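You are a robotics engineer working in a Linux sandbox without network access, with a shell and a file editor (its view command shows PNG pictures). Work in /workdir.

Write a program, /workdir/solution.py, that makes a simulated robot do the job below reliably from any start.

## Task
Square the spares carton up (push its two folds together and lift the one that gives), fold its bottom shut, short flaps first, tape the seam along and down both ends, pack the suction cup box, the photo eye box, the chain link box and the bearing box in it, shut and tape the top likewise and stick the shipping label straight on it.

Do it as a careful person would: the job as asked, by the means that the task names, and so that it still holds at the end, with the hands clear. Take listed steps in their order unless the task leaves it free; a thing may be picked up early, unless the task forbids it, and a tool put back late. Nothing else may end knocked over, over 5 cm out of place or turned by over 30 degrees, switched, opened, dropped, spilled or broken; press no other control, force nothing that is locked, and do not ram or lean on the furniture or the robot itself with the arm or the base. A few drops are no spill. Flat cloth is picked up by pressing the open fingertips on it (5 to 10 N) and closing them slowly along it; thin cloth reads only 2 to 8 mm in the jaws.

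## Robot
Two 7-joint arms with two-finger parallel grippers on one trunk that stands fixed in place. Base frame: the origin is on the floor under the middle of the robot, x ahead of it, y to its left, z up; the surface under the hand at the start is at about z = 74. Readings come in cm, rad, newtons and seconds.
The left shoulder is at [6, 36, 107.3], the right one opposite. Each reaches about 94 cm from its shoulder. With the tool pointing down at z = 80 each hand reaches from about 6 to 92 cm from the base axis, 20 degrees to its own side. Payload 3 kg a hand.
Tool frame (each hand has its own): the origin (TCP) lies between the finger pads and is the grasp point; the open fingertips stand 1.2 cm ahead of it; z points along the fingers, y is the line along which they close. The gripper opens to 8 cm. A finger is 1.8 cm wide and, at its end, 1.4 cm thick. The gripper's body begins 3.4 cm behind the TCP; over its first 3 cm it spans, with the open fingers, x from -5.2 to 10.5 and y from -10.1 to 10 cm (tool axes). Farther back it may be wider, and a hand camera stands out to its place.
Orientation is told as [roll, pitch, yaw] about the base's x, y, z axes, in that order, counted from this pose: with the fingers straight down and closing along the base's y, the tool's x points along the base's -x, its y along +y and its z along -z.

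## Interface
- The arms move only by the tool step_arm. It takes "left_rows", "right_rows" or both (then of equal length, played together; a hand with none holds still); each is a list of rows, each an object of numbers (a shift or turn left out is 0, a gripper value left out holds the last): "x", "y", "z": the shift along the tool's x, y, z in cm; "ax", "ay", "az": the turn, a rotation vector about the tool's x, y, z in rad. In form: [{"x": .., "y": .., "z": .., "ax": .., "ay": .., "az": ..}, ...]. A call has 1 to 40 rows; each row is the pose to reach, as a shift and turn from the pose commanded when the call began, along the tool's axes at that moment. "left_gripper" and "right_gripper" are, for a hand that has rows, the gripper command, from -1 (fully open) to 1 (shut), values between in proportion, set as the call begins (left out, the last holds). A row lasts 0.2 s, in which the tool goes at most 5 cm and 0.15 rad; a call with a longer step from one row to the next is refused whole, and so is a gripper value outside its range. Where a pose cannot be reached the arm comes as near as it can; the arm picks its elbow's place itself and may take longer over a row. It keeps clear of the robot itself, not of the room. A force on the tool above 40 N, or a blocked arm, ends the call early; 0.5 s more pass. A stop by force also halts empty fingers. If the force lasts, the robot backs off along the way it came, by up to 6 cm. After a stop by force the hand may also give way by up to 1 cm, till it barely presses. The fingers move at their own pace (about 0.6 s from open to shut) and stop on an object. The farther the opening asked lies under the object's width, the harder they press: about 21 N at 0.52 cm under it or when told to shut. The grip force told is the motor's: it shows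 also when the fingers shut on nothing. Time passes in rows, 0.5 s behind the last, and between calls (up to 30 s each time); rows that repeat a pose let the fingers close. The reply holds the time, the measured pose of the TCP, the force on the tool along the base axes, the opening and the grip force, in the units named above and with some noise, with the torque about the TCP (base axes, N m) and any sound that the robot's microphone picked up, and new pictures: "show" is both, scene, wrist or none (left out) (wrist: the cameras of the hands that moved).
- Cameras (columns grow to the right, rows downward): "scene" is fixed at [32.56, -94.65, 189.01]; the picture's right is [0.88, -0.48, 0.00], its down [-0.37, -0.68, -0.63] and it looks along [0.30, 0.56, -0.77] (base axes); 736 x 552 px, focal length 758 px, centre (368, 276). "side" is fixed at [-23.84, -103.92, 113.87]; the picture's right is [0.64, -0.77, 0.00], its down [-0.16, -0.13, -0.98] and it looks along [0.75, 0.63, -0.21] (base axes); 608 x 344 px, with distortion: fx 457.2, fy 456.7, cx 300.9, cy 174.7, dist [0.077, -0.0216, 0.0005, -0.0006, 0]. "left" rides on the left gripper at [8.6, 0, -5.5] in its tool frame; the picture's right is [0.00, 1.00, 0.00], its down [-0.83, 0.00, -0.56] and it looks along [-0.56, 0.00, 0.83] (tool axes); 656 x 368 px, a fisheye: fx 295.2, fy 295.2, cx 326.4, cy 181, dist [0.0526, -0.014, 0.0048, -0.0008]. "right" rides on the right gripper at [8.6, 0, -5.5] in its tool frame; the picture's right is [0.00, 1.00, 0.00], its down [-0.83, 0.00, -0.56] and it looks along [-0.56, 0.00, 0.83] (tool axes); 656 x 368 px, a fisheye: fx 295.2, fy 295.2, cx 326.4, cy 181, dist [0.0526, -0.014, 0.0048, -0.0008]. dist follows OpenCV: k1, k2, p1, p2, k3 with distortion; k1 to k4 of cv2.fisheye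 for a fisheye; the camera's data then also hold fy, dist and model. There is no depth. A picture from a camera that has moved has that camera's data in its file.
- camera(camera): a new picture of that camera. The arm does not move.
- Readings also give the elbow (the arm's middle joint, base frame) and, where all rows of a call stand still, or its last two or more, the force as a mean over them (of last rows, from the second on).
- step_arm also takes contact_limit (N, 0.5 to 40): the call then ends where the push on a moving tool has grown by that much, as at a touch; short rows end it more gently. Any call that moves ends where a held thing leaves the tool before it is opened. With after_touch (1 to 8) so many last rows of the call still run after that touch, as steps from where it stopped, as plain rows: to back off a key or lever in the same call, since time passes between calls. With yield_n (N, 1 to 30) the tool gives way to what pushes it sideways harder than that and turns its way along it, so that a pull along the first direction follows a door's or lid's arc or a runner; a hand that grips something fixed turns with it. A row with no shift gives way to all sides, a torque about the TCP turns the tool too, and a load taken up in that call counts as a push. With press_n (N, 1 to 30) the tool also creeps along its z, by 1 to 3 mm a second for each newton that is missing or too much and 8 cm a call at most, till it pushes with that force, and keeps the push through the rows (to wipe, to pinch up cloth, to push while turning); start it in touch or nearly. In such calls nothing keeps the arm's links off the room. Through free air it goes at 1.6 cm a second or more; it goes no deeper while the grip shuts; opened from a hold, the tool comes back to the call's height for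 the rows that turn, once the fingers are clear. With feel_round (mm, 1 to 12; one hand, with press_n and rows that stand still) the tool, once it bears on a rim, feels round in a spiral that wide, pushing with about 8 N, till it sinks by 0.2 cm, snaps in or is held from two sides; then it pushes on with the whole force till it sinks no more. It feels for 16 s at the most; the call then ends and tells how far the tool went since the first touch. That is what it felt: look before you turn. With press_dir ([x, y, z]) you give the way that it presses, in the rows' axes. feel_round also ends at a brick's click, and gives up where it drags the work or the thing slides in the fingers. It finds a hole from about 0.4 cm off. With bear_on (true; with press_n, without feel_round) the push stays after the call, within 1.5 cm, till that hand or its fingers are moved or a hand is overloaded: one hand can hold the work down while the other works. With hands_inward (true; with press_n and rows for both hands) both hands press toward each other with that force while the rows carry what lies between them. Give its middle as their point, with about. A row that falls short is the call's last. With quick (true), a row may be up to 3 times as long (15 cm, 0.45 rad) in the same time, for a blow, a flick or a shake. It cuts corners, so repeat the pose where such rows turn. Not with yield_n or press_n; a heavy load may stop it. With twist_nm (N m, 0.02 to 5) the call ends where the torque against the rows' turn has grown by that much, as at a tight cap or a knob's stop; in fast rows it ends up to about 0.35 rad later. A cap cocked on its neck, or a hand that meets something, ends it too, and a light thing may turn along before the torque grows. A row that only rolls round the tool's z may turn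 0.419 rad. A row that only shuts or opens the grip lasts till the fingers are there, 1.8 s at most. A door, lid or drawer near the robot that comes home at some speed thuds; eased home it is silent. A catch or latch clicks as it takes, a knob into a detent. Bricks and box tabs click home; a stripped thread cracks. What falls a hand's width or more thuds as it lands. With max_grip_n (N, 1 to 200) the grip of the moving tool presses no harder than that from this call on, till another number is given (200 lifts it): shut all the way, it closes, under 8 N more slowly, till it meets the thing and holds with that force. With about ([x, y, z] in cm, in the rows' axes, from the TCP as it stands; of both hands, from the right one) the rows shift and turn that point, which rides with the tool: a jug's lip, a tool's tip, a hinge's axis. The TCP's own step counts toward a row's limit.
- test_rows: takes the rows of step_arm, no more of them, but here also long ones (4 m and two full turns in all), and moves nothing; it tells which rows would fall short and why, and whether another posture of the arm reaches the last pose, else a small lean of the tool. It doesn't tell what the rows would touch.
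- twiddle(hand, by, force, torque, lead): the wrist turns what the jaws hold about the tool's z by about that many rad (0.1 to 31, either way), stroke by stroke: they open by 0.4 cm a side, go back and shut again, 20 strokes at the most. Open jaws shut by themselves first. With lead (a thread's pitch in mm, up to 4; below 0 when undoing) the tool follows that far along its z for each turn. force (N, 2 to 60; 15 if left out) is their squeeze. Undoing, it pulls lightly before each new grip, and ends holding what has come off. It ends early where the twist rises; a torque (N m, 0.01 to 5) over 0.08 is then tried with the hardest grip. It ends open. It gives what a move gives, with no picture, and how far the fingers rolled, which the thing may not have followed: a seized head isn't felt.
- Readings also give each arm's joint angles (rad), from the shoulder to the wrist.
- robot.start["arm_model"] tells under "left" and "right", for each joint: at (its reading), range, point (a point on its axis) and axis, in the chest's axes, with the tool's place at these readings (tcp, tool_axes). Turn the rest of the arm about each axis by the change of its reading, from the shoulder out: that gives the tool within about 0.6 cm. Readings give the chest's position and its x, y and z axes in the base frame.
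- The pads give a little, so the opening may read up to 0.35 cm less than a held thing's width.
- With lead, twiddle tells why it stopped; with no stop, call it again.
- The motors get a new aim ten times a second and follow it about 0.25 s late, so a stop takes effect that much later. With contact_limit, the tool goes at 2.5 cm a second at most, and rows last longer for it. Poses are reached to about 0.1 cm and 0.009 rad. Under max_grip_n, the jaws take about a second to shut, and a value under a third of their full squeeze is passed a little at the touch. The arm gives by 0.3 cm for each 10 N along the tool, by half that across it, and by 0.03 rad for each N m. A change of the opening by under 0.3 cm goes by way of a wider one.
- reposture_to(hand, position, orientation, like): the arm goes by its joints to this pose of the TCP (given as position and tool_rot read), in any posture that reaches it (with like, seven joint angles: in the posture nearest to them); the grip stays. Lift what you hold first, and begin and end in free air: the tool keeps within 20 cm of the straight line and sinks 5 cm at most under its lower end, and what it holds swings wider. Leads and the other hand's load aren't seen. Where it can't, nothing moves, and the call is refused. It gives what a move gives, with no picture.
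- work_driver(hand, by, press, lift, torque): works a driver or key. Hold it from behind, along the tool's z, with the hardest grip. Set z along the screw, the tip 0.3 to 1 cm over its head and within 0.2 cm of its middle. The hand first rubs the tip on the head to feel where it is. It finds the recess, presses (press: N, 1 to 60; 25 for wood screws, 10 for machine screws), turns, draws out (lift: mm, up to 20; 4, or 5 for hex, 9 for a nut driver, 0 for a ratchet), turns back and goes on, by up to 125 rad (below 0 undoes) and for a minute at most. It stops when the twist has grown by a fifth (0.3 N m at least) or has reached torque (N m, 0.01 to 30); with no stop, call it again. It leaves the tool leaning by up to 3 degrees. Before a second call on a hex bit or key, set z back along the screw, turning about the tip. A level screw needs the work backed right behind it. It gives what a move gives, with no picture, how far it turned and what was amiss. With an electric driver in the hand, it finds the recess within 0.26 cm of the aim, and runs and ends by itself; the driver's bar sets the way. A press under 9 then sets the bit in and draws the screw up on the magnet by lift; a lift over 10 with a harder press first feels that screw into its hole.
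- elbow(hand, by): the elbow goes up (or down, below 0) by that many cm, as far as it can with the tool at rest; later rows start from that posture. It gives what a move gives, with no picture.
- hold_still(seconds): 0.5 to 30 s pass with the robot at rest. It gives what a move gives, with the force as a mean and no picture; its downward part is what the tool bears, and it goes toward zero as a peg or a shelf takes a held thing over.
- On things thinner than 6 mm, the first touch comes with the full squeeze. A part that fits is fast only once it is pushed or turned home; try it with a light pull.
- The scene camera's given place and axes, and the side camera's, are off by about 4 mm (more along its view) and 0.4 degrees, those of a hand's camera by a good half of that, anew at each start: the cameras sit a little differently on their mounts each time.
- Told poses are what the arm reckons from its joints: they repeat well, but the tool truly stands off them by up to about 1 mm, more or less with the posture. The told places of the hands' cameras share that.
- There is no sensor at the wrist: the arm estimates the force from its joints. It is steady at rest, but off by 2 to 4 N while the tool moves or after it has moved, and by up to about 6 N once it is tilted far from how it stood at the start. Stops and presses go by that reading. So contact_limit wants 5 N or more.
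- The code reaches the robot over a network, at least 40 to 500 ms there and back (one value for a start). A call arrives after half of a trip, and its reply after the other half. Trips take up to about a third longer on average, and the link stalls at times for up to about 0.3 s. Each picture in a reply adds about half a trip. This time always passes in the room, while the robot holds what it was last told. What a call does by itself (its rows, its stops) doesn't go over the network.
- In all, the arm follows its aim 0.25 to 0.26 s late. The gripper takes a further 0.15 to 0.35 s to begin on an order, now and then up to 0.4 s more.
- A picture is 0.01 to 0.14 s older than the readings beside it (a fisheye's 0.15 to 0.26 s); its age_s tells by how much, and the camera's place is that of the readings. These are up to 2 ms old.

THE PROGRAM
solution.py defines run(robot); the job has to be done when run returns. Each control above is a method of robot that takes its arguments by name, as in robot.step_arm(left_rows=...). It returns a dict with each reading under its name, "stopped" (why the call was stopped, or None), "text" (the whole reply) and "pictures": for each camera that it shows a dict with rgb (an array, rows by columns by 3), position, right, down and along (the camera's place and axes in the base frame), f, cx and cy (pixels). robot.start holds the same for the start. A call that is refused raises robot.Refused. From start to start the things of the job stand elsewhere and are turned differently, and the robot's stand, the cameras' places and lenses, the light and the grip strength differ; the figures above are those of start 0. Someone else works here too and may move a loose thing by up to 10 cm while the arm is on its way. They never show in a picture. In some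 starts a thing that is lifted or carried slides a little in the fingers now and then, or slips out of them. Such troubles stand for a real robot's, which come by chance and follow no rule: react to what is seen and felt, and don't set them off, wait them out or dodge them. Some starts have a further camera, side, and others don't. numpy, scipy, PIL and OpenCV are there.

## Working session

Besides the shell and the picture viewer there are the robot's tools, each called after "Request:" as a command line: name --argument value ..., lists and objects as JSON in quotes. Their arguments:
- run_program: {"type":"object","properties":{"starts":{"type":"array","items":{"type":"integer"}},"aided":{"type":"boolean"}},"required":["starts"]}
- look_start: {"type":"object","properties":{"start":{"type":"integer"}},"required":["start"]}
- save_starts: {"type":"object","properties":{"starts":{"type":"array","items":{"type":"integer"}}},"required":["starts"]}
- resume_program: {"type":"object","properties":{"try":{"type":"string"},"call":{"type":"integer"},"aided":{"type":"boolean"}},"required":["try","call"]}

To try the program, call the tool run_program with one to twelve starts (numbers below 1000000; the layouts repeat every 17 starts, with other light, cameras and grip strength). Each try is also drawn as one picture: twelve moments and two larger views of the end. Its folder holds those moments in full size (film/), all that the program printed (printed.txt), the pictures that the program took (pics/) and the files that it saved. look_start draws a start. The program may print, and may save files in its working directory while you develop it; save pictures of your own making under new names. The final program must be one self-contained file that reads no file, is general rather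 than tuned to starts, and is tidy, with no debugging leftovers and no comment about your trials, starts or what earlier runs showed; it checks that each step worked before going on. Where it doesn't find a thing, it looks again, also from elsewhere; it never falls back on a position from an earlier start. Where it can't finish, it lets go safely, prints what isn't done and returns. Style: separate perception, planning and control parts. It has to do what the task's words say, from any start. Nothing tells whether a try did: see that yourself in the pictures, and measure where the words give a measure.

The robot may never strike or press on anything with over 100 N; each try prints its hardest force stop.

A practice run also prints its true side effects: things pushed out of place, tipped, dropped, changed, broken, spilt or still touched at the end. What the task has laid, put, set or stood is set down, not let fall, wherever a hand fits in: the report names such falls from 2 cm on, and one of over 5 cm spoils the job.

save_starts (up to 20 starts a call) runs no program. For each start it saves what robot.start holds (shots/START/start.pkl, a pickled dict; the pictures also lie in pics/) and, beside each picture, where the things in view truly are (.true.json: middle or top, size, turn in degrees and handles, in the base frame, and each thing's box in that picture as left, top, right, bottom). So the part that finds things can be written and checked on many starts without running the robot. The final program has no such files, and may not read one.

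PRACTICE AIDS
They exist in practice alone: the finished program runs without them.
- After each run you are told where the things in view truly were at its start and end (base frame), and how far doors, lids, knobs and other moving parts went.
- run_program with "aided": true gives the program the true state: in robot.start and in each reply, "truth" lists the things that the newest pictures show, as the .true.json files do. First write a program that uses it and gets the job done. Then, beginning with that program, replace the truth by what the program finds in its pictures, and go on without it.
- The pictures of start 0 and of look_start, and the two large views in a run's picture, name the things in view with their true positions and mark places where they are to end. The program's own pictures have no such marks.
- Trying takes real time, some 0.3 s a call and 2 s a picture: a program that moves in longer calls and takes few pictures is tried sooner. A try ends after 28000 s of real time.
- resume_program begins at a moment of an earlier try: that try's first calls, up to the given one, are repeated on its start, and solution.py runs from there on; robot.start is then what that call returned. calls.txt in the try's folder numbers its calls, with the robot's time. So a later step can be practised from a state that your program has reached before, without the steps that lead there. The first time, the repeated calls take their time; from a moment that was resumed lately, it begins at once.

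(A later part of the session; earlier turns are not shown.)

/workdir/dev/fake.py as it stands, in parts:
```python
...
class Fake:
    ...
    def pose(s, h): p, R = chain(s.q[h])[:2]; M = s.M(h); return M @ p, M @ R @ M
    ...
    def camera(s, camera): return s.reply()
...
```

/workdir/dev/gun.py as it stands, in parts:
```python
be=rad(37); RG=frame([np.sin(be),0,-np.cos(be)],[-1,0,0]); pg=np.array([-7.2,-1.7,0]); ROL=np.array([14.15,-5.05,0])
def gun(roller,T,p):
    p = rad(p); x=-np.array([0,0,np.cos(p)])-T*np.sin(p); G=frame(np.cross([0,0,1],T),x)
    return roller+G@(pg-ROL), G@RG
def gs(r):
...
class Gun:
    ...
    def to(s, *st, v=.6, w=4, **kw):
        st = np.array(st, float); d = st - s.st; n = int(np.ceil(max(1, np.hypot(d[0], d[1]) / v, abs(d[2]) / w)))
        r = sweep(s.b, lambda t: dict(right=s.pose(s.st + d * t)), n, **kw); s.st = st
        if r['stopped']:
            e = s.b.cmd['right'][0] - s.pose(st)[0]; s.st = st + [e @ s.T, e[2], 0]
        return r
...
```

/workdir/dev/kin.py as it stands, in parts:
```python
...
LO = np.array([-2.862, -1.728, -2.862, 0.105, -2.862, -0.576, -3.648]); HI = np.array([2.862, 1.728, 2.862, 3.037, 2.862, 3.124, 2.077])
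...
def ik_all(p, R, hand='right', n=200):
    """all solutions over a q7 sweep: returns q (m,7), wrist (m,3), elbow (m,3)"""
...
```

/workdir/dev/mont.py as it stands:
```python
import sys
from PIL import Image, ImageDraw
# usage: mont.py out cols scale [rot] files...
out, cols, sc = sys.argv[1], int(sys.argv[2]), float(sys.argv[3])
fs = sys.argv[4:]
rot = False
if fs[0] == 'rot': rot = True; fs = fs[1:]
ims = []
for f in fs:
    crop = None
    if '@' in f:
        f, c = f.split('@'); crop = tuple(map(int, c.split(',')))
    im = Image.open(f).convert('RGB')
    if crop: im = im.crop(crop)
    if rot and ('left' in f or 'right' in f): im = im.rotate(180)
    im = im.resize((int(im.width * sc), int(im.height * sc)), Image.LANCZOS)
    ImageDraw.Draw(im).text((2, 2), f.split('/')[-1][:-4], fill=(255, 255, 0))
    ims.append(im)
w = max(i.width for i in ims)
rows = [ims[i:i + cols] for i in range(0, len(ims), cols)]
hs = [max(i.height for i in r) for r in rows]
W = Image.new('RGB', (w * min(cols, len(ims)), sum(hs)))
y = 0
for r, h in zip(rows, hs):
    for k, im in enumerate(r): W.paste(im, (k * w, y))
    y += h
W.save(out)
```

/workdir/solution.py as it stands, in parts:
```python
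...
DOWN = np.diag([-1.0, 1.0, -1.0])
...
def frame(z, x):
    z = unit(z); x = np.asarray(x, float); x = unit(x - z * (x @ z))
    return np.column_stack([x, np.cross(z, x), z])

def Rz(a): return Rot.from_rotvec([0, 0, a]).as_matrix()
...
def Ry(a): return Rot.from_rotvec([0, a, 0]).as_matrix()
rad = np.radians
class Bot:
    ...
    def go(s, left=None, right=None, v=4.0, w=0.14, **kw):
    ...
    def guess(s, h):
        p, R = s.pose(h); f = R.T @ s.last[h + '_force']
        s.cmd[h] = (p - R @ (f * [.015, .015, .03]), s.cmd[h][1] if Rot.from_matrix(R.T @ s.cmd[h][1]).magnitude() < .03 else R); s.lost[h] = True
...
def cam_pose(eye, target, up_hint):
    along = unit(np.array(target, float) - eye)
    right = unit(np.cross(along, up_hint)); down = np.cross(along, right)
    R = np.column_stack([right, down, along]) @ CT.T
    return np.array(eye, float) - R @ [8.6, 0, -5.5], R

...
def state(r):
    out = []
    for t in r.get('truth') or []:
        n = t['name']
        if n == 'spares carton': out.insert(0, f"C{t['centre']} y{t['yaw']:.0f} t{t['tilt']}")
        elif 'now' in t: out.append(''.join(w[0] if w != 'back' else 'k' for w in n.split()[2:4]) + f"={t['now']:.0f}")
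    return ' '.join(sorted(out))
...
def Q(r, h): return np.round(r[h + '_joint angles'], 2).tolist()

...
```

```bash
cd /workdir && cat dev/fold.py && cat dev/exp1.py && cat dev/fake.py && ls runs && tail -30 runs/025_start11/calls.txt
```

```text
def grips(c, a, th, s, up=0, fl=.08):
    d = Rz(a) @ [np.sin(th), -np.cos(th), 0]; n = np.cross([0, 0, 1], d); out = {}
    for h, k in (('left', 1), ('right', -1)):
        f = np.array([0, 0, np.cos(fl)]) + k * n * np.sin(fl)
        out[h] = (c + Rz(a) @ [0, 11 * k, 4.65] + k * .17 * n - k * s * d + (6 + up) * f, frame(-f, k * d))
    return out
def shorts(c, a, phi, rho, tilt, up=0):
    C = Rz(a); phi = rad(phi); out = {}
    for h, k in (('left', 1), ('right', -1)):
        R = Rx(rad(-k * tilt)) @ frame([0, 0, -1], [k, 0, 0]); y = R[:, 1] * np.sign(-k * R[1, 1])
        u = np.array([0, -k * np.sin(phi), np.cos(phi)]); n = np.array([0, k * np.cos(phi), np.sin(phi)])
        e = 5.4 if y @ n < 0 else 4.0
        p = np.array([3.2 * k, 11.17 * k, 4.65]) + rho * u + .17 * n - 4.7 * y - (e - 4.7) * (y @ n) * n - 1.2 * R[:, 2] + [0, 0, up]
        out[h] = (c + C @ p, C @ R)
    return out
def longs(c, a, phi, rho, tilt, up=0):
    C = Rz(a); phi = rad(phi); out = {}
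    for h, k in (('left', 1), ('right', -1)):
        R = Ry(rad(k * tilt)) @ frame([0, 0, -1], [k, 0, 0])
        u = np.array([-k * np.sin(phi), 0, np.cos(phi)]); n = np.array([k * np.cos(phi), 0, np.sin(phi)])
        p = np.array([7.67 * k, 0, 5.07]) + rho * u + (.17 + .9 * abs(R[:, 0] @ n)) * n - 1.2 * R[:, 2] + [0, 0, up]
        out[h] = (c + C @ p, C @ R)
    return out
def edge(c, a, h, phi, dl=0, up=0):
    k = 1 if h == 'left' else -1; C = Rz(a); tilt = np.interp(phi, [0, 50], [12, 30]); phi = rad(phi)
    R = Ry(rad(k * tilt)) @ frame([0, 0, -1], [k, 0, 0])
    u = np.array([-k * np.sin(phi), 0, np.cos(phi)]); n = np.array([k * np.cos(phi), 0, np.sin(phi)])
    s = np.interp(phi, rad([35, 80]), [0, 1])
    p = np.array([7.67 * k, 4 * k, 5.07]) + (7.5 - dl - .9 * s) * u + (.17 + s * .9 * abs(R[:, 0] @ n)) * n - (1.2 + up) * R[:, 2]
    return {h: (c + C @ p, C @ R)}

def square(b, robot):
    t = thing(robot.start, 'spares carton')
    c = np.array(t['centre'][:2] + [74.]); Y = Rz(rad(t['yaw'] + 90))
    P = lambda *v: c + Y @ v
    b.go(right=(P(0, -7.5, 4), Y @ Rz(rad(90)) @ DOWN))
    r = b.hold('right', 10, press_n=12); h = b.cmd['right'][0][2] - 74
    c = np.array([63, -20, 74.]); Y = np.eye(3); RR = Rz(rad(90)) @ DOWN
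    r = b.go(right=(P(0, -7.5, h), RR), v=.7, w=.04, press_n=12)
    r = b.go(right=(P(0, -7.5, 12), RR), show='wrist'); print(state(r))
    t = thing(r, 'spares carton')
    c = np.array(t['centre'][:2] + [74.]); Y = Rz(rad(t['yaw'] + 90))
    RL = lambda t: Y @ Rz(rad(-90)) @ Ry(rad(-t)) @ DOWN
    RR = Y @ RR
    cor = np.array([-.9, 0, 1.2])
    L = lambda y, z, t=0: (P(0, y, z) - RL(t) @ cor, RL(t)); R = lambda y, z: (P(0, y, z) - RR @ cor, RR)
    b.go(left=L(12, 10), right=R(-27, 10), left_gripper=.3, right_gripper=.3)
    b.go(left=L(11.5, .3, 6), right=R(-26.6, .25), v=1.5)
    pd = [float(v) for v in RR.T @ Y @ [0, 1, 0]]
    r = b.hold('right', 8, press_n=10, press_dir=pd)
    r = b.hold('right', 5, press_n=26, press_dir=pd); p1 = b.pose('right')[0]
    r = b.go(right=(b.cmd['right'][0] + [0, 0, 2.5], RR), v=.2, press_n=26, press_dir=pd)
    r = b.go(right=(b.cmd['right'][0] + [0, 0, 3.5], RR), v=.25, press_n=10, press_dir=pd); print(F(r), b.pose('right')[0] - p1)
    y0 = (Y.T @ (b.pose('right')[0] + RR @ cor - c))[1] + 15 * np.cos(rad(26))
    def arc(t):
        a = rad(mix(26, 82, t))
        return dict(right=R(y0 - 15 * np.cos(a) - min(1, 5 * t) * .3, 15 * np.sin(a) - .35 - 1.8 * t), left=L(11.5, .3 + 1.5 * t, 6 + 22 * min(1, 1.2 * t)))
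    r = sweep(b, arc, 24, show='scene'); print(F(r), state(r))
    def back(t):
        a = rad(mix(82, 36, t)); return dict(right=R(y0 - 15 * np.cos(a) - .3 - t, 15 * np.sin(a) - 2.15 + t))
    r = sweep(b, back, 12)
    r = b.go(left=L(15, 20, 10), right=R(-28.5, 20), show='scene'); print(F(r), state(r))
    return r

def pinch(c, C, th, fl, back=0, rr=6.2):
    d = np.array([np.cos(th), np.sin(th), 0]); n = np.array([np.sin(th), -np.cos(th), 0]); out = {}
    for h, s in (('left', -1), ('right', 1)):
        f = np.array([0, 0, np.cos(fl)]) + s * n * np.sin(fl)
        out[h] = (c + C @ (np.array([s * 10.85, 0, 4.65]) + (rr + back) * f), frame(-C @ f, C @ d))
    return out
def sweep(b, fn, n, **kw):
    ps = [fn(k / n) for k in range(1, n + 1)]
    return b.play({h: [p[h] for p in ps] for h in ps[0]}, **kw)
def mix(a, b, t): return a + (b - a) * t

def stand(b, r):
    t = thing(r, 'spares carton'); w = thing(r, 'spares carton back wall'); th = rad(180 - w['now'])
    Y = Rz(rad(t['yaw'] + 90)); c = (np.array(t['centre']) + w['centre']) / 2
    C0 = np.column_stack([[0, -1, 0], [0, 0, 1], [-1, 0, 0]]); C = Y @ C0
    r = b.go(**pinch(c + [0, 0, 12], C, th, 0, 8), left_gripper=.33, right_gripper=.33)
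    r = b.go(**pinch(c, C, th, 0, 5), v=2)
    r = b.go(**pinch(c, C, th, 0, 0), v=1, show='scene'); print(F(r), state(r), r['left_joint angles'], r['right_joint angles'])
    r = b.hold('both', 4, left_gripper=1, right_gripper=1); print(F(r), r['left_finger_gap'], r['right_finger_gap'])
    c1 = np.array([c[0], c[1], 90.]); fl = rad(15)
    r = sweep(b, lambda t: pinch(mix(c, c1, t), C, th, fl * t), 10)
    r = sweep(b, lambda t: pinch(c1, C, mix(th, rad(90), t), fl), 12, show='scene'); print(F(r), state(r), r['left_moment'], r['right_moment'])
    c2 = np.array([65, -17, 90.])
    r = sweep(b, lambda t: pinch(mix(c1, c2, t), Ry(rad(90) * t) @ C0, rad(90), fl), 16, show='scene'); print(F(r), state(r))
    C = Ry(rad(90)) @ C0; c3 = np.array([65, -17, 87.2])
    r = b.go(**pinch(c3, C, rad(90), fl), v=.7); print(F(r), r['left_joint angles'], r['right_joint angles'])
    return c3, C
"""kinematic stand-in for the robot: reports reach, joint margins, arm-arm distance per call"""
import numpy as np, traceback
from scipy.spatial.transform import Rotation as Rot
from kin import LO, HI, SH, MIR
from base import rpy_of, rot_of
def rz(a): c, s = np.cos(a), np.sin(a); return np.array([[c, -s, 0], [s, c, 0], [0, 0, 1]])
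def ry(a): c, s = np.cos(a), np.sin(a); return np.array([[c, 0, s], [0, 1, 0], [-s, 0, c]])
def chain(q):
    R1 = rz(q[0]); R2 = R1 @ ry(q[1]); p3 = SH + 31.6 * R2[:, 2]; R3 = R2 @ rz(q[2]); e = p3 + 8.25 * R3[:, 0]
    R4 = R3 @ ry(q[3]); p4 = e - 8.25 * R4[:, 0]; w = p4 + 38.4 * R4[:, 2]; R5 = R4 @ rz(q[4]); R6 = R5 @ ry(q[5]); p7 = w - 8.8 * R6[:, 0]
    R = R6 @ rz(q[6]); p = p7 + 20.7 * R[:, 2]
    A = np.array([[0, 0, 1], R1[:, 1], R2[:, 2], R3[:, 1], R4[:, 2], R5[:, 1], R6[:, 2]]); O = np.array([SH, SH, p3, e, w, w, p7])
    return p, R, np.vstack([np.cross(A, p - O).T / 30, A.T]), np.array([SH, p3, e, p4, w, p7, p - 4 * R[:, 2]])
lo = LO + .01; lo[3] = .5; hi = HI - .01
def ik(q, p, R):
    q = q.copy()
    for it in range(25):
        p0, R0, J, _ = chain(q); e = np.r_[(p - p0) / 30, Rot.from_matrix(R @ R0.T).as_rotvec()]
        if it > 2 and np.abs(e).max() < 1e-4: break
        Jp = J.T @ np.linalg.inv(J @ J.T + 1e-4 * np.eye(6))
        g = np.maximum(0, .45 - (q - lo)) - np.maximum(0, .45 - (hi - q)); g[3] = 0
        d = Jp @ e + (np.eye(7) - Jp @ J) @ g * (.4 if it < 12 else 0)
        q = np.clip(q + d * min(1, .2 / np.abs(d).max()), lo, hi)
    return q, np.abs(e).max()
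def dense(P): return np.vstack([np.linspace(P[i], P[i + 1], 8) for i in range(len(P) - 1)])
class Fake:
    class Refused(Exception): pass
    def __init__(s, ql=(.18, .25, .1, 1.75, -.03, 1.15, .29), qr=(-.03, -.06, .01, 2.39, 0, .81, -.02), verbose=True):
        s.q = {'left': np.array(ql), 'right': np.array(qr)}; s.t = 0; s.verbose = verbose; s.cmd = {h: s.pose(h) for h in s.q}; s.start = s.reply(); s.worst = [9, 0, 99, 0]
    def M(s, h): return MIR if h == 'left' else np.eye(3)
    def pose(s, h): p, R = chain(s.q[h])[:2]; M = s.M(h); return M @ p, M @ R @ M
    def reply(s):
        r = dict(clock=round(s.t, 1), stopped=None, text='', pictures={}, truth=[])
        for h in s.q:
            p, R = s.cmd[h]
            r.update({h + '_position': p, h + '_tool_rot': rpy_of(R), h + '_force': [0, 0, 0], h + '_moment': [0, 0, 0], h + '_finger_gap': 0, h + '_joint angles': s.q[h]})
        return r
    def camera(s, camera): return s.reply()
    def hold_still(s, seconds): return s.reply()
    def step_arm(s, **kw):
        hs = [h for h in s.q if kw.get(h + '_rows')]; c0 = dict(s.cmd); info = {h: [9, 0, 0, 0, 0] for h in hs}; dist = 99
        for i in range(len(kw[hs[0] + '_rows'])):
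            s.t += .2
            for h in hs:
                r = kw[h + '_rows'][i]; p0, R0 = c0[h]; M = s.M(h)
                p = p0 + R0 @ [r['x'], r['y'], r['z']]; R = R0 @ Rot.from_rotvec([r['ax'], r['ay'], r['az']]).as_matrix()
                q, e = ik(s.q[h], M @ p, M @ R @ M); f = info[h]; f[4] = max(f[4], np.abs(q - s.q[h]).max()); s.q[h] = q; s.cmd[h] = (p, R)
                m = np.minimum(q - LO, HI - q)
                if m.min() < f[0]: f[:2] = m.min(), m.argmin() + 1
                f[2] = max(f[2], np.linalg.norm(chain(q)[3][4] - SH)); f[3] = max(f[3], e)
            A, B = (dense(chain(s.q[h])[3]) @ s.M(h) for h in s.q); dist = min(dist, np.linalg.norm(A[:, None] - B, axis=2).min())
        s.t += .7
        where = [f for f in traceback.extract_stack() if f.name not in ('go', 'play', 'hold', 'sweep', 'step_arm', 'to', 'move', 'follow', '_call')][-1]
        for f in info.values(): s.worst = [min(s.worst[0], f[0]), max(s.worst[1], f[2]), min(s.worst[2], dist), max(s.worst[3], f[3])]
        bad = dist < 13 or any(f[0] < .25 or f[2] > 70.5 or f[3] > .003 or f[4] > .45 for f in info.values())
        if s.verbose > 1 or (bad and s.verbose):
            print(f'  [{where.name}:{where.lineno}] d{dist:.0f}', *(f"{h[0]} m{f[0]:.2f}(q{f[1]}) w{f[2]:.1f} dq{f[4]:.2f}" + (f' FAIL{f[3] * 30:.1f}' if f[3] > .003 else '') + (f' {s.q[h].round(1)}' if s.verbose > 2 else '') for h, f in info.items()))
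        return s.reply()
002_start0
003_start9
004_start9
005_start9
006_start1
007_start1
008_start11
009_start11
010_start11
011_start11
012_start11
013_start11
014_start11
015_start11
016_start11
017_start11
018_start11
019_start9
020_start9
021_start11
022_start11
023_start11
024_start11
025_start11
63 186.8 s step_arm
64 190.2 s step_arm
65 191.7 s step_arm
66 194.1 s step_arm
67 196.6 s step_arm
68 198.4 s step_arm
69 201.3 s step_arm
70 206.9 s step_arm
71 207.9 s step_arm
72 208.0 s camera
73 212.4 s step_arm
74 213.4 s step_arm
75 213.5 s camera
76 214.6 s step_arm
77 215.6 s step_arm
78 215.7 s camera
79 219.2 s step_arm
80 220.2 s step_arm
81 220.2 s camera
82 221.7 s step_arm
83 222.9 s step_arm
84 225.1 s step_arm
85 226.1 s step_arm
86 226.1 s camera
87 226.3 s camera
88 228.9 s step_arm
89 229.9 s step_arm
90 230.0 s camera
91 230.1 s camera
92 230.2 s camera
```

```bash
cd /workdir
cat dev/mk.sh dev/last.sh; tail -12 runs/025_start11/printed.txt
python - <<'E'
import re
s=open('dev/gun.py').read()
s=s.replace("def gun(roller,T,p):","RH=frame([np.sin(rad(41)),0,-np.cos(rad(41))],[-1,0,0])\ndef gun(roller,T,p):").replace("return roller+G@(pg-ROL), G@RG","return roller+G@(pg-ROL), G@RH")
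open('dev/gun.py','w').write(s)
E
cat > dev/e.py <<'E'
def run(robot):
    b = Bot(robot); A = rad(59); T = Rz(A) @ [0, 1, 0]
    print(Q(b.last,'left'), Q(b.last,'right'))
    g = Gun(b, T, [-18, 5, 0]); g.o = np.array([64.95, -14.45, 91.85]); b.go(right=g.pose(g.st), v=2, w=.1)
    def rep(tag='', cam='left'): r = g.rep(tag, cam); print('   ', r['left_force'], state(r))
    g.to(-8.5, 4, -44, v=2); rep('air'); robot.camera(camera='scene')
    g.to(-8.5, 1.3, -44, v=.3); rep('touch')
    g.to(-8.5, .7, -44, v=.2); rep('press')
    g.to(-8.5, .2, -44, v=.2); rep('press'); robot.camera(camera='scene')
    g.to(-8, .8, -15, v=.2); rep('pitch')
    g.to(-5, 2.5, -15, v=.3); rep('pull'); robot.camera(camera='scene'); robot.camera(camera='side')
    print(b.last['text'])
E
sh dev/mk.sh dev/gun.py dev/e.py
cd dev && python - <<'E'
import sys; sys.path.insert(0,'..')
from fake import *
import solution
solution.run(Fake(verbose=2))
E
```

```text
#!/bin/bash
cat /workdir/dev/base.py "$@" > /workdir/solution.py
#!/bin/bash
# last.sh pattern cols scale [crop] [skip] [count]
D=$(ls -d /workdir/runs/* | tail -1)
F=$(ls $D/pics/*.png | grep -v /000_ | grep -E "$1" | tail -n +$((${5:-0}+1)) | head -${6:-99} | sed "s/\$/$4/")
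echo $D $(echo $F | wc -w)
python3 /workdir/dev/mont.py /workdir/pics/m.png $2 $3 rot $F
air [-18.   -4.5   0. ] F[-1.7, -0.8, -6.9] M[0.34, -0.39, 0.17] g2.21 G[85.1, -25.9, 101.5] y56.0 t94 
    [0.6, 0.6, 12.8] C[61.0, -21.0, 86.6] y-31 t90 fb=90 ft=1 kb=90 kw=90 lb=90 lt=-1 lw=90 rb=90 rw=90
touch [-12.3  -4.5   0. ] F[-2.0, -1.9, -7.9] M[0.48, -0.43, 0.0] g2.21 G[80.3, -23.0, 101.5] y55.0 t94 
    [0.5, 0.7, 13.1] C[61.0, -21.0, 86.6] y-31 t90 fb=90 kb=90 kw=90 lb=90 lt=-1 lw=90 rb=90 rw=90
 [-11.8  -4.5   0. ] F[-2.0, -1.8, -7.9] M[0.19, -0.91, -0.34] g2.21 G[80.0, -22.9, 101.6] y39.0 t94 
    [1.1, 0.5, 13.8] C[61.0, -21.0, 86.6] y-31 t90 fb=90 kb=90 kw=90 lb=90 lt=-1 lw=90 rb=90 rw=90
 [-11.8  -0.5   0. ] F[1.5, -2.7, -6.6] M[0.13, -0.79, -0.03] g2.21 G[80.0, -22.8, 105.6] y39.0 t94 
    [-0.6, 2.1, 14.0] C[61.0, -21.0, 86.6] y-31 t90 fb=90 kb=90 kw=90 lb=90 lt=-1 lw=90 rb=90 rw=90
 [-9.  1.  0.] F[-1.0, -0.2, 1.3] M[0.5, -0.1, -0.11] g2.21 G[77.4, -21.3, 107.3] y55.0 t94 
    [1.0, 1.9, 12.8] C[61.0, -21.0, 86.6] y-31 t90 fb=90 kb=90 kw=90 lb=90 lt=-1 lw=90 rb=90 rw=90
 [ -5.   1. -10.] F[-0.4, -0.2, -0.1] M[0.26, 0.05, 0.17] g2.21 G[76.0, -20.4, 106.1] y128.0 t94 
    [-0.2, 0.5, 12.8] C[61.0, -21.0, 86.6] y-31 t90 fb=90 ft=1 kb=90 kw=90 lb=90 lt=-1 lw=90 rb=90 rw=90
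[0.18, 0.25, 0.1, 1.75, -0.03, 1.15, 0.29] [-0.03, -0.06, 0.01, 2.39, 0.0, 0.81, -0.02]
  [run:183] d50 r m0.32(q7) w65.5 dq0.10
  [run:185] d50 r m0.01(q7) w71.9 dq0.18 FAIL14.4
  [rep:179] d55 r m0.01(q7) w71.9 dq0.13 FAIL15.7
air [ -8.5   4.  -44. ] F[0, 0, 0] M[0, 0, 0] g0  
    [0, 0, 0] 
  [run:186] d51 r m0.01(q7) w71.9 dq0.19 FAIL15.7
  [rep:179] d51 r m0.01(q7) w71.9 dq0.06 FAIL7.0
touch [ -8.5   1.3 -44. ] F[0, 0, 0] M[0, 0, 0] g0  
    [0, 0, 0] 
  [run:187] d51 r m0.01(q7) w71.9 dq0.10 FAIL13.2
  [rep:179] d52 r m0.01(q7) w71.9 dq0.05 FAIL5.8
press [ -8.5   0.7 -44. ] F[0, 0, 0] M[0, 0, 0] g0  
    [0, 0, 0] 
  [run:188] d51 r m0.01(q7) w71.9 dq0.09 FAIL9.6
  [rep:179] d52 r m0.01(q7) w71.9 dq0.07 FAIL13.2
press [ -8.5   0.2 -44. ] F[0, 0, 0] M[0, 0, 0] g0  
    [0, 0, 0] 
  [run:189] d47 r m0.01(q7) w71.9 dq0.32 FAIL5.0
  [rep:179] d47 r m0.31(q7) w63.3 dq0.01
pitch [ -8.    0.8 -15. ] F[0, 0, 0] M[0, 0, 0] g0  
    [0, 0, 0] 
  [run:190] d45 r m0.31(q7) w63.1 dq0.01
  [rep:179] d45 r m0.31(q7) w61.4 dq0.01
pull [ -5.    2.5 -15. ] F[0, 0, 0] M[0, 0, 0] g0  
    [0, 0, 0] 
```

```bash
cd /workdir && cat dev/kin.py | head -40; cd dev && python - <<'E'
import sys; sys.path.insert(0,'..')
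from fake import *
from solution import *
for s0 in (-4,-1):
  for p in (-30,-36,-44):
    b = Bot(Fake(verbose=0)); A = rad(59); T = Rz(A) @ [0, 1, 0]
    g = Gun(b, T, [-18, 5, 0]); g.o = np.array([64.95, -14.45, 91.85]); b.go(right=g.pose(g.st), v=2, w=.1)
    b.r.verbose=3
    g.to(s0,1,p,v=2); print(s0,p,b.cmd['right'][0].round(1), b.cmd['right'][1][:,2].round(2))
E
```

```text
import numpy as np
from base import *
LO = np.array([-2.862, -1.728, -2.862, 0.105, -2.862, -0.576, -3.648]); HI = np.array([2.862, 1.728, 2.862, 3.037, 2.862, 3.124, 2.077])
SH = np.array([6., -36, 107.3]); MIR = np.diag([1., -1, 1])
def fk(q, hand='right', pts=False):
    R = Rz(q[0]) @ Ry(q[1]); p3 = SH + R @ [0, 0, 31.6]
    R = R @ Rz(q[2]); e = p3 + R @ [8.25, 0, 0]
    R = R @ Ry(q[3]); p4 = e + R @ [-8.25, 0, 0]; w = p4 + R @ [0, 0, 38.4]
    R5 = R @ Rz(q[4]); R6 = R5 @ Ry(q[5]); p7 = w + R6 @ [-8.8, 0, 0]
    R = R6 @ Rz(q[6]); p = p7 + R @ [0, 0, 20.7]
    P = np.array([SH, p3, e, p4, w, p7, p])
    if hand == 'left': P = P @ MIR; R = MIR @ R @ MIR
    return (P, R) if pts else (P[-1], R)
def ik_all(p, R, hand='right', n=200):
    """all solutions over a q7 sweep: returns q (m,7), wrist (m,3), elbow (m,3)"""
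    p = np.array(p, float)
    if hand == 'left': p = MIR @ p; R = MIR @ R @ MIR
    q7 = np.linspace(LO[6], HI[6], n)
    x6 = np.cos(q7)[:, None] * R[:, 0] - np.sin(q7)[:, None] * R[:, 1]; z = R[:, 2]; y6 = np.cross(z, x6)
    W = p - 20.7 * z + 8.8 * x6; d = W - SH; D = np.linalg.norm(d, axis=1); u = d / D[:, None]
    a, b = np.hypot(31.6, 8.25), np.hypot(38.4, 8.25); al, be = np.arctan2(8.25, 31.6), np.arctan2(8.25, 38.4)
    out = []
    with np.errstate(invalid='ignore'):
        q4 = np.pi - np.arccos((a * a + b * b - D * D) / (2 * a * b)) + al + be
        sx = 8.25 * np.cos(q4) - 31.6 * np.sin(q4) - 8.25; sz = 8.25 * np.sin(q4) + 31.6 * np.cos(q4) + 38.4
        A, B = u @ z, -(u * x6).sum(1)
        for s in (1, -1):
            q6 = np.arctan2(B, A) + s * np.arccos(sz / D / np.hypot(A, B))
            q6 = (q6 + 1.8) % (2 * np.pi) - 1.8
            z5 = np.cos(q6)[:, None] * z - np.sin(q6)[:, None] * x6; x5 = np.cross(y6, z5)
            x4 = (d - sz[:, None] * z5) / sx[:, None]; y4 = np.cross(z5, x4)
            q5 = np.arctan2((x5 * y4).sum(1), (x5 * x4).sum(1))
            z3 = np.cos(q4)[:, None] * z5 - np.sin(q4)[:, None] * x4; x3 = np.cross(y4, z3)
            for t in (1, -1):
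                q2 = t * np.arccos(np.clip(z3[:, 2], -1, 1)); q1 = np.arctan2(t * z3[:, 1], t * z3[:, 0])
                y2 = np.c_[-np.sin(q1), np.cos(q1), 0 * q1]; x2 = np.cross(y2, z3)
                q3 = np.arctan2((x3 * y2).sum(1), (x3 * x2).sum(1))
                Q = np.c_[q1, q2, q3, q4, q5, q6, q7]
                ok = np.all((Q >= LO) & (Q <= HI), 1)
                out.append(np.c_[Q, W, SH + 31.6 * z3 + 8.25 * x3][ok])
  [<module>:9] d48 r m0.12(q7) w65.9 dq0.05 [ 0.1  0.6 -0.2  1.3  1.1  1.3  2. ]
-4 -30 [ 80.  -23.5 109.7] [ 0.11  0.82 -0.57]
  [<module>:9] d49 r m0.04(q7) w67.6 dq0.06 [ 0.1  0.7 -0.2  1.2  1.2  1.5  2. ]
-4 -36 [ 81.5 -24.4 108.2] [ 0.06  0.85 -0.53]
  [<module>:9] d50 r m0.01(q7) w70.0 dq0.12 FAIL2.1 [ 0.2  1.  -0.5  0.9  1.4  1.7  2.1]
-4 -44 [ 83.2 -25.4 105.9] [-0.    0.88 -0.47]
  [<module>:9] d46 r m0.15(q7) w65.4 dq0.04 [ 0.1  0.5 -0.2  1.5  1.1  1.3  1.9]
-1 -30 [ 77.4 -22.  109.7] [ 0.11  0.82 -0.57]
  [<module>:9] d47 r m0.08(q7) w65.9 dq0.05 [ 0.1  0.6 -0.2  1.3  1.2  1.4  2. ]
-1 -36 [ 78.9 -22.8 108.2] [ 0.06  0.85 -0.53]
  [<module>:9] d49 r m0.01(q7) w67.7 dq0.10 FAIL0.4 [ 0.2  0.8 -0.4  1.2  1.3  1.6  2.1]
-1 -44 [ 80.6 -23.8 105.9] [-0.    0.88 -0.47]
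```

```bash
cd /workdir && ls runs/020_start9 runs/019_start9; cat runs/019_start9/printed.txt; cat runs/020_start9/printed.txt; head -20 runs/019_start9/calls.txt; tail -25 runs/019_start9/*.py 2>/dev/null
```

```text
runs/019_start9:
calls.txt
film
film.png
pics
printed.txt
solution.py

runs/020_start9:
calls.txt
film
film.png
pics
printed.txt
solution.py
F[-0.5, -1.0, 1.2] M[-0.1, -0.17, -0.22] g2.2 G[85.7, -52.6, 76.9] y-12.0 t0
F[-1.4, -0.4, -3.4] M[0.16, 0.35, 0.09] g2.2 G[85.6, -52.6, 96.3] y-12.0 t3
[-0.2, 1.16, 0.27, 0.49, 0.68, 1.59, 1.47]
air F[0.2, -1.0, -3.4] M[-0.04, 0.24, 0.09] g2.2 G[87.0, -28.6, 92.7] y89.0 t93 ['red tape gun']
23.5 STOPPED stopped in row 14 (right hand): the force on the tool changed by as much as was asked; the commanded pose now 
touch F[1.3, -0.5, -1.1] M[0.16, 0.24, 0.25] g2.2 G[87.0, -28.6, 90.6] y90.0 t93 ['red tape gun']
clock: 24.6
left_position: [70.15, -12.87, 76.27]
left_tool_rot: [0.01, -0.175, -1.573]
left_force: [-1.4, 0.3, 11.9]
left_mean force: [-1.43, 0.38, 11.84]
left_still pressing with: 12
left_moment: [0.15, 0.08, -0.13]
left_finger_gap: 7.97
left_grasp_force: 0.0
left_joint angles: [0.449, 1.3, 0.36, 0.852, -0.255, 0.923, -0.895]
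left_elbow: [34.0, 19.31, 108.29]
right_position: [85.26, -28.98, 97.82]
right_tool_rot: [0.002, 0.92, -1.569]
right_force: [1.3, -0.5, -1.1]
right_mean force: [1.28, -0.51, -1.22]
right_moment: [0.16, 0.24, 0.25]
right_finger_gap: 2.2
right_grasp_force: 33.1
right_joint angles: [-0.241, 1.127, 0.323, 0.728, 0.632, 1.436, 1.354]
right_elbow: [37.6, -41.09, 113.8]
right joints allow a turn about the tool's z of: [0.698, -5.236]
chest position: [-0.03, 0.01, 107.29]
chest axes: [[1.0, 0.0, 0.0003], [0.0, 1.0, -0.0001], [-0.0003, 0.0001, 1.0]]
76.42
F[2.1, -1.1, -0.9] M[0.18, 0.24, 0.39] g2.2 G[85.1, -28.6, 90.6] y96.0 t93
80 F[1.7, -1.0, -1.4] M[0.25, 0.3, 0.42] g2.2 G[85.1, -28.6, 90.6] y95.0 t93 ['red tape gun']
F[1.1, -0.2, -1.8] M[0.26, 0.2, 0.2] g2.2 G[81.1, -28.6, 90.6] y97.0 t93
76 F[0.8, 0.0, -2.1] M[0.18, 0.25, 0.17] g2.2 G[81.1, -28.6, 90.6] y97.0 t93 ['red tape gun']
F[1.8, -1.1, -0.1] M[0.36, 0.29, 0.15] g2.2 G[75.1, -28.5, 90.6] y95.0 t93
70 F[1.6, -0.9, 0.9] M[0.29, 0.31, 0.1] g2.2 G[75.1, -28.5, 90.6] y96.0 t93 ['red tape gun']
F[0.0, -0.4, -6.6] M[0.27, 0.16, 0.14] g2.2 G[74.1, -28.5, 91.6] y94.0 t93
(69, 1, 0) F[0.0, -0.4, -6.5] M[0.23, 0.11, 0.15] g2.2 G[74.1, -28.5, 91.6] y94.0 t93 ['red tape gun']
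F[0.8, -0.5, -6.4] M[0.29, 0.13, 0.1] g2.2 G[71.1, -28.6, 92.6] y94.0 t93
(66, 2, 0) F[0.5, -0.4, -6.5] M[0.39, 0.13, 0.14] g2.2 G[71.1, -28.6, 92.6] y94.0 t93 ['red tape gun']
45.7 right REACH ['row 10 (row 10: the arm is stretched; short by 0.4 cm and 0.017 rad)'] [-0.24, 1.27, 0.31, 0.53, 0.62, 1.81, 1.76]
F[1.0, -0.4, -5.4] M[0.24, -0.07, 0.22] g2.2 G[77.4, -28.6, 88.2] y173.0 t93
(66, 2, -30) F[0.2, -0.1, -5.2] M[0.19, 0.14, 0.17] g2.2 G[77.4, -28.5, 88.2] y173.0 t93 ['red tape gun']
48.4 right REACH ['row 1 (row 1: the arm is stretched; short by 0.7 cm and 0.035 rad)'] [-0.26, 1.31, 0.44, 0.47, 0.51, 1.82, 1.81]
air [-70.  78.  30.] F[1.0, -1.5, -4.1] M[0.22, 0.38, 0.32] g2.2 G[67.3, -28.5, 92.8] y6.0 t93 
26.6 STOPPED stopped in row 11 (right hand): the force on the tool changed by as much as was asked; the commanded pose now 
press [-70.  76.  30.] F[0.2, -1.7, 5.0] M[0.33, -0.23, 0.36] g2.2 G[67.4, -28.6, 91.2] y6.0 t93 
 [-65.  76.  30.] F[0.9, -1.3, 6.1] M[0.25, -0.65, 0.28] g2.2 G[62.5, -28.6, 91.2] y6.0 t92 
 [-65.   77.5   0. ] F[0.0, -1.3, -5.5] M[0.11, 0.22, 0.03] g2.2 G[70.0, -28.5, 91.2] y105.0 t93 
 [-65.  76.   0.] F[2.8, -0.9, 11.4] M[0.28, 0.51, 0.21] g2.2 G[70.0, -28.6, 90.4] y118.0 t93 
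46.1 right REACH ['row 7 (row 7: the arm is stretched; short by 0.7 cm and 0.035 rad)'] [-0.16, 1.28, 0.08, 0.49, 0.83, 1.82, 1.7]
 [-68.   77.5 -42. ] F[0.3, 0.3, -4.3] M[0.08, 0.13, 0.23] g2.2 G[78.4, -28.5, 87.5] y173.0 t93 
jump
47.9 right REACH ['row 1 (row 1: the arm is stretched; short by 3.1 cm and 0.14 rad)'] [-0.16, 1.3, 0.08, 0.47, 0.82, 1.83, 1.71]
1 3.2 s step_arm
2 5.2 s step_arm
3 7.0 s step_arm
4 9.6 s step_arm
5 12.2 s step_arm
6 17.1 s step_arm
7 18.9 s step_arm
8 20.1 s step_arm
9 20.1 s camera
10 23.5 s step_arm
11 24.6 s step_arm
12 24.7 s camera
13 26.2 s step_arm
14 27.3 s step_arm
15 27.4 s camera
16 29.6 s step_arm
17 30.7 s step_arm
18 30.8 s camera
19 33.8 s step_arm
20 35.0 s step_arm
    return roller+G@(pg-ROL), G@RG
def gs(r):
    g = thing(r, 'red tape gun')
    return f"F{r['right_force']} M{r['right_moment']} g{r['right_finger_gap']} " + (f"G{g['centre']} y{g['yaw']} t{g['tilt']}" if g else '')
def run(robot):
    b = Bot(robot)
    G = Rz(rad(-12)); c = np.array([85.7, -52.7, 76.9])
    RL = Rz(rad(-90)) @ Ry(rad(-10)) @ DOWN
    b.go(right=(c + G @ pg + [0, 0, 10], G @ RG), left=(np.array([70, -12, 80.]), RL), right_gripper=-.3)
    r = b.go(right=(c + G @ pg, G @ RG), v=1.5)
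    r = b.hold('right', 4, right_gripper=1, show='scene'); print(gs(r))
    b.hold('left', 10, press_n=12, bear_on=True)
    T = np.array([-1., 0, 0])
    r = b.go(right=(c + G @ pg + [0, 0, 20], G @ RG), v=2, show='scene'); print(gs(r))
    r = b.go(right=gun(np.array([82, -29, 84]), T, 0), v=2, w=.1); print(Q(r, 'right'))
    r = b.go(right=gun(np.array([82, -29, 78.5]), T, 0), v=1)
    def rep(tag):
        r = b.hold('right', 3); r['truth'] = robot.camera(camera='left')['truth']; print(tag, gs(r), [t['name'] for t in r['truth'] if 'tape' in t['name']]); return r
    rep('air')
    r = b.go(right=gun(np.array([82, -29, 75]), T, 0), v=.2, contact_limit=6); r = rep('touch'); print(r['text'])
    z = (b.cmd['right'][0] - gun(np.zeros(3), T, 0)[0])[2] - .05; print(z)
    for x in (80, 76, 70):
        r = b.go(right=gun(np.array([x, -29, z]), T, 0), v=.5); print(gs(r)); rep(x)
    for x, dz, p in ((69, 1, 0), (66, 2, 0), (66, 2, -30), (65, 2, -50), (63, 3, -65)):
        r = sweep(b, lambda t, s=b.cmd['right']: dict(right=(mix(s[0], gun(np.array([x, -29, z + dz]), T, p)[0], t), Slerp([0, 1], Rot.from_matrix([s[1], gun(0, T, p)[1]]))(t).as_matrix())), 10); print(gs(r)); rep((x, dz, p))
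```

```bash
cd /workdir/dev && python - <<'E'
import sys; sys.path.insert(0,'..')
from fake import *
from solution import *
import kin
for az in range(0,360,20):
    T = Rz(rad(az)) @ [1, 0, 0]; out=[]
    for p in (-90,-70,-44,-20,0,20,46,70,90):
        P,R = gun(np.array([68,-27,76.]),T,p)
        s = kin.ik_all(P,R)
        q = s[0] if isinstance(s,tuple) else s[:,:7]
        out.append(np.minimum(q-LO,HI-q).min(1).max() if len(q) else -1)
    print(az, np.round(out,2))
E
cat /workdir/shots/9/pics/*scene.true.json | python -c "
import json,sys
for t in json.load(sys.stdin): print(t['name'],t.get('centre'),t.get('yaw'))"
```

```text
0 [ 0.58  0.55  0.55  0.87  1.25  0.89 -1.   -1.   -1.  ]
20 [ 0.47  0.4   0.54  0.65  1.04  1.08 -1.   -1.   -1.  ]
40 [ 0.45  0.22  0.24  0.65  0.87  1.24  0.64 -1.   -1.  ]
60 [ 0.65  0.43  0.07  0.6   0.8   1.06  0.97  0.37 -1.  ]
80 [0.49 0.73 0.62 0.57 0.86 0.92 1.18 0.82 0.47]
100 [0.09 0.26 0.46 0.78 0.77 0.82 0.92 1.06 0.77]
120 [-1.   -1.    0.29  0.58  0.92  0.62  0.48  0.8   0.88]
140 [-1.   -1.    0.2   0.6   0.92  0.82  0.1   0.19  0.6 ]
160 [-1.   -1.   -1.    0.66  1.04  0.76  0.47  0.2   0.43]
180 [-1.   -1.   -1.    0.66  1.14  0.88  0.5   0.45  0.46]
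200 [-1.   -1.   -1.   -1.    1.08  1.11  0.69  0.57  0.68]
220 [-1.   -1.   -1.   -1.    0.91  1.22  1.04  0.97  0.86]
240 [-1.   -1.   -1.   -1.    0.67  1.02  1.06  0.87  0.58]
260 [-1.   -1.   -1.   -1.   -1.    0.77  0.7  -1.   -1.  ]
280 [-1 -1 -1 -1 -1 -1 -1 -1 -1]
300 [-1.   -1.    0.72  0.84  0.67 -1.   -1.   -1.   -1.  ]
320 [ 0.46  0.79  1.07  1.11  0.95 -1.   -1.   -1.   -1.  ]
340 [ 0.71  0.93  0.92  1.15  1.13  0.43 -1.   -1.   -1.  ]Traceback (most recent call last):
  File "<string>", line 3, in <module>
    for t in json.load(sys.stdin): print(t['name'],t.get('centre'),t.get('yaw'))
                                         ~^^^^^^^^
TypeError: string indices must be integers, not 'str'
```

```bash
cd /workdir && python -c "
import json,glob
d=json.load(open(glob.glob('shots/9/pics/*scene.true.json')[0])); print(d.keys())
for t in d['things']: print(t['name'],t.get('centre'),t.get('yaw'))" 2>&1 | head -30
cat > dev/e.py <<'E'
def run(robot):
    b = Bot(robot); T = Rz(rad(100)) @ [1, 0, 0]
    b.guess('left')
    b.go(left=(b.cmd['left'][0] + [0, 0, 10], b.cmd['left'][1]))
    b.go(left=(np.array([70, -8, 80.]), Rz(rad(-90)) @ Ry(rad(-10)) @ DOWN))
    g = Gun(b, T, [0, 12, 0]); g.o = np.array([70, -33, 74.8]); b.go(right=g.pose(g.st), v=2, w=.1)
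    def rep(tag='', cam='left'): r = g.rep(tag, cam)
    g.to(0, 4, -44, v=2); rep('air'); robot.camera(camera='scene'); print(Q(b.last,'right'))
    g.to(0, 1.3, -44, v=.3); rep('touch')
    g.to(0, .7, -44, v=.2); rep('press')
    g.to(0, .2, -44, v=.2); rep('press'); robot.camera(camera='scene')
    g.to(.6, .8, -15, v=.2); rep('pitch')
    g.to(4, 2.5, -15, v=.3); rep('pull'); robot.camera(camera='scene'); robot.camera(camera='side')
    print(b.last['text'])
E
sh dev/mk.sh dev/gun.py dev/e.py
cd dev && python - <<'E'
import sys; sys.path.insert(0,'..')
from fake import *
import solution
solution.run(Fake(verbose=2))
E
```

```text
dict_keys(['time_s', 'things'])
spares carton [67.6, -17.3, 74.2] -64.0
suction cup box [68.4, 23.1, 75.8] 84.0
spares carton inside None -64.0
photo eye box [61.5, 21.6, 75.5] 85.0
chain link box [71.0, 8.3, 75.3] 150.0
bearing box [77.5, 23.3, 75.7] 38.0
shipping label [89.0, 14.4, 81.5] -87.0
spares carton back bottom flap [66.2, -34.7, 75.1] None
spares carton front bottom flap [59.6, -21.2, 74.2] None
spares carton right bottom flap [68.1, -37.6, 74.4] None
spares carton left bottom flap [58.4, -17.9, 74.8] None
spares carton back wall [74.2, -30.8, 75.1] None
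spares carton right wall [75.8, -33.9, 74.4] None
spares carton left wall [66.1, -14.1, 74.8] None
spares carton back top flap [82.2, -26.8, 75.1] None
spares carton right top flap [83.4, -30.2, 74.4] None
  [run:183] d57 l m1.35(q4) w62.0 dq0.08
  [run:184] d36 l m0.65(q2) w67.4 dq0.13
  [run:185] d34 r m0.18(q7) w47.8 dq0.15
  [run:187] d35 r m0.27(q7) w54.5 dq0.12
  [rep:179] d46 r m0.33(q7) w54.5 dq0.00
air [  0.   4. -44.] F[0, 0, 0] M[0, 0, 0] g0  
[-0.28, 0.53, -0.09, 1.9, 1.61, 0.92, 1.75]
  [run:188] d46 r m0.33(q7) w54.9 dq0.01
  [rep:179] d46 r m0.38(q7) w54.9 dq0.00
touch [  0.    1.3 -44. ] F[0, 0, 0] M[0, 0, 0] g0  
  [run:189] d45 r m0.38(q7) w55.0 dq0.00
  [rep:179] d45 r m0.39(q7) w55.0 dq0.00
press [  0.    0.7 -44. ] F[0, 0, 0] M[0, 0, 0] g0  
  [run:190] d45 r m0.39(q7) w55.1 dq0.00
  [rep:179] d45 r m0.40(q7) w55.1 dq0.00
press [  0.    0.2 -44. ] F[0, 0, 0] M[0, 0, 0] g0  
  [run:191] d37 r m0.43(q7) w54.3 dq0.07
  [rep:179] d37 r m0.70(q7) w50.7 dq0.00
pitch [  0.6   0.8 -15. ] F[0, 0, 0] M[0, 0, 0] g0  
  [run:192] d34 r m0.67(q7) w50.6 dq0.00
  [rep:179] d34 r m0.67(q7) w50.0 dq0.00
pull [  4.    2.5 -15. ] F[0, 0, 0] M[0, 0, 0] g0  
```

```bash
cd /workdir && ls runs/019_start9/pics | head -30; python3 dev/mont.py pics/m.png 2 1 runs/019_start9/film/*11*.png runs/019_start9/pics/*009*left.png 2>&1 | tail -1; ls runs/019_start9/film
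```

```text
000_left.json
000_left.png
000_right.json
000_right.png
000_scene.json
000_scene.png
000_side.json
000_side.png
004_scene.json
004_scene.png
006_scene.json
006_scene.png
011_left.json
011_left.png
015_left.json
015_left.png
018_left.json
018_left.png
022_left.json
022_left.png
025_left.json
025_left.png
029_left.json
029_left.png
032_left.json
032_left.png
036_left.json
036_left.png
FileNotFoundError: [Errno 2] No such file or directory: 'runs/019_start9/pics/*009*left.png'
00_0s.png
01_5s.png
02_7s.png
03_12s.png
04_19s.png
05_25s.png
06_25s.png
07_31s.png
08_38s.png
09_43s.png
10_48s.png
11_48s.png
```

```bash
cd /workdir && cat > dev/e.py <<'E'
def run(robot):
    b = Bot(robot); T = Rz(rad(108)) @ [1, 0, 0]
    b.guess('left')
    b.go(left=(b.cmd['left'][0] + [0, 0, 8], b.cmd['left'][1]))
    b.go(left=cam_pose(np.array([57., -25, 82]), [75, -33, 73], [0, 0, -1]))
    g = Gun(b, T, [0, 12, 0]); g.o = np.array([75, -33, 75.1]); b.go(right=g.pose(g.st), v=2, w=.1)
    def rep(tag='', cam='left'): r = g.rep(tag, cam)
    g.to(0, 4, -44, v=2); rep('air'); robot.camera(camera='scene'); print(Q(b.last,'right'))
    g.to(0, 1.3, -44, v=.3); rep('touch')
    g.to(0, .6, -44, v=.2); rep('press')
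    g.to(0, 0, -44, v=.2); rep('press'); robot.camera(camera='scene')
    g.to(.6, .6, -15, v=.2); rep('pitch')
    g.to(4, 2.5, -15, v=.3); rep('pull'); robot.camera(camera='scene'); robot.camera(camera='side')
    print(b.last['text'])
E
sh dev/mk.sh dev/gun.py dev/e.py
cd dev && python - <<'E'
import sys; sys.path.insert(0,'..')
from fake import *
import solution
solution.run(Fake(ql=[0.449, 1.3, 0.36, 0.852, -0.255, 0.923, -0.895],qr=[-0.2, 1.16, 0.27, 0.49, 0.68, 1.59, 1.47],verbose=2))
E
```

```text
  [run:183] d28 l m0.52(q2) w70.1 dq0.09
  [run:184] d28 l m0.36(q2) w71.5 dq0.18 FAIL8.8
  [run:185] d24 r m0.19(q7) w70.0 dq0.45
  [run:187] d25 r m0.17(q7) w61.8 dq0.08
  [rep:179] d31 r m0.17(q7) w61.8 dq0.01
air [  0.   4. -44.] F[0, 0, 0] M[0, 0, 0] g0  
[-0.29, 0.74, -0.06, 1.55, 1.43, 1.01, 1.91]
  [run:188] d30 r m0.18(q7) w62.2 dq0.01
  [rep:179] d30 r m0.21(q7) w62.2 dq0.00
touch [  0.    1.3 -44. ] F[0, 0, 0] M[0, 0, 0] g0  
  [run:189] d30 r m0.21(q7) w62.3 dq0.00
  [rep:179] d30 r m0.22(q7) w62.3 dq0.00
press [  0.    0.6 -44. ] F[0, 0, 0] M[0, 0, 0] g0  
  [run:190] d30 r m0.22(q7) w62.3 dq0.00
  [rep:179] d30 r m0.23(q7) w62.3 dq0.00
press [  0.   0. -44.] F[0, 0, 0] M[0, 0, 0] g0  
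  [run:191] d22 r m0.27(q7) w61.4 dq0.07
  [rep:179] d22 r m0.53(q7) w55.6 dq0.00
pitch [  0.6   0.6 -15. ] F[0, 0, 0] M[0, 0, 0] g0  
  [run:192] d21 r m0.50(q7) w55.5 dq0.01
  [rep:179] d21 r m0.50(q7) w54.3 dq0.00
pull [  4.    2.5 -15. ] F[0, 0, 0] M[0, 0, 0] g0  
```

```bash
cd /workdir && sed -i 's/np.array(\[57., -25, 82\]), \[75, -33, 73\]/np.array([60., -15, 83]), [75, -33, 72]/' dev/e.py && sh dev/mk.sh dev/gun.py dev/e.py
cd dev && python - <<'E' | head -5
import sys; sys.path.insert(0,'..')
from fake import *
import solution
print(solution.cam_pose(np.array([60., -15, 83]), [75, -33, 72], [0, 0, -1]))
solution.run(Fake(ql=[0.449, 1.3, 0.36, 0.852, -0.255, 0.923, -0.895],qr=[-0.2, 1.16, 0.27, 0.49, 0.68, 1.59, 1.47],verbose=2))
E
```

```text
(array([ 66.5317407 , -22.83808884,  82.66724363]), array([[-0.55027934,  0.76822128,  0.32715243],
       [ 0.66033521,  0.6401844 , -0.39258292],
       [-0.51102844,  0.        , -0.85956381]]))
  [run:183] d28 l m0.52(q2) w70.1 dq0.09
  [run:184] d28 l m0.62(q2) w69.0 dq0.16
```

```bash
cd /workdir && sed -i 's/np.array(\[60., -15, 83\]), \[75, -33, 72\]/np.array([58., -11, 82]), [75, -33, 68]/' dev/e.py && sh dev/mk.sh dev/gun.py dev/e.py
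cd dev && python - <<'E' | grep -E "run|array"
import sys; sys.path.insert(0,'..')
from fake import *
import solution
print(solution.cam_pose(np.array([58., -11, 82]), [75, -33, 68], [0, 0, -1]))
solution.run(Fake(ql=[0.449, 1.3, 0.36, 0.852, -0.255, 0.923, -0.895],qr=[-0.2, 1.16, 0.27, 0.49, 0.68, 1.59, 1.47],verbose=2))
E
```

```text
(array([ 64.23056724, -19.06308701,  81.38627391]), array([[-0.53398729,  0.791285  ,  0.29786847],
  [run:183] d28 l m0.52(q2) w70.1 dq0.09
  [run:184] d29 l m0.65(q2) w68.5 dq0.15
  [run:185] d30 r m0.19(q7) w70.0 dq0.45
  [run:187] d32 r m0.17(q7) w61.8 dq0.08
  [run:188] d38 r m0.18(q7) w62.2 dq0.01
  [run:189] d38 r m0.21(q7) w62.3 dq0.00
  [run:190] d38 r m0.22(q7) w62.3 dq0.00
  [run:191] d30 r m0.27(q7) w61.4 dq0.07
  [run:192] d28 r m0.50(q7) w55.5 dq0.01
```

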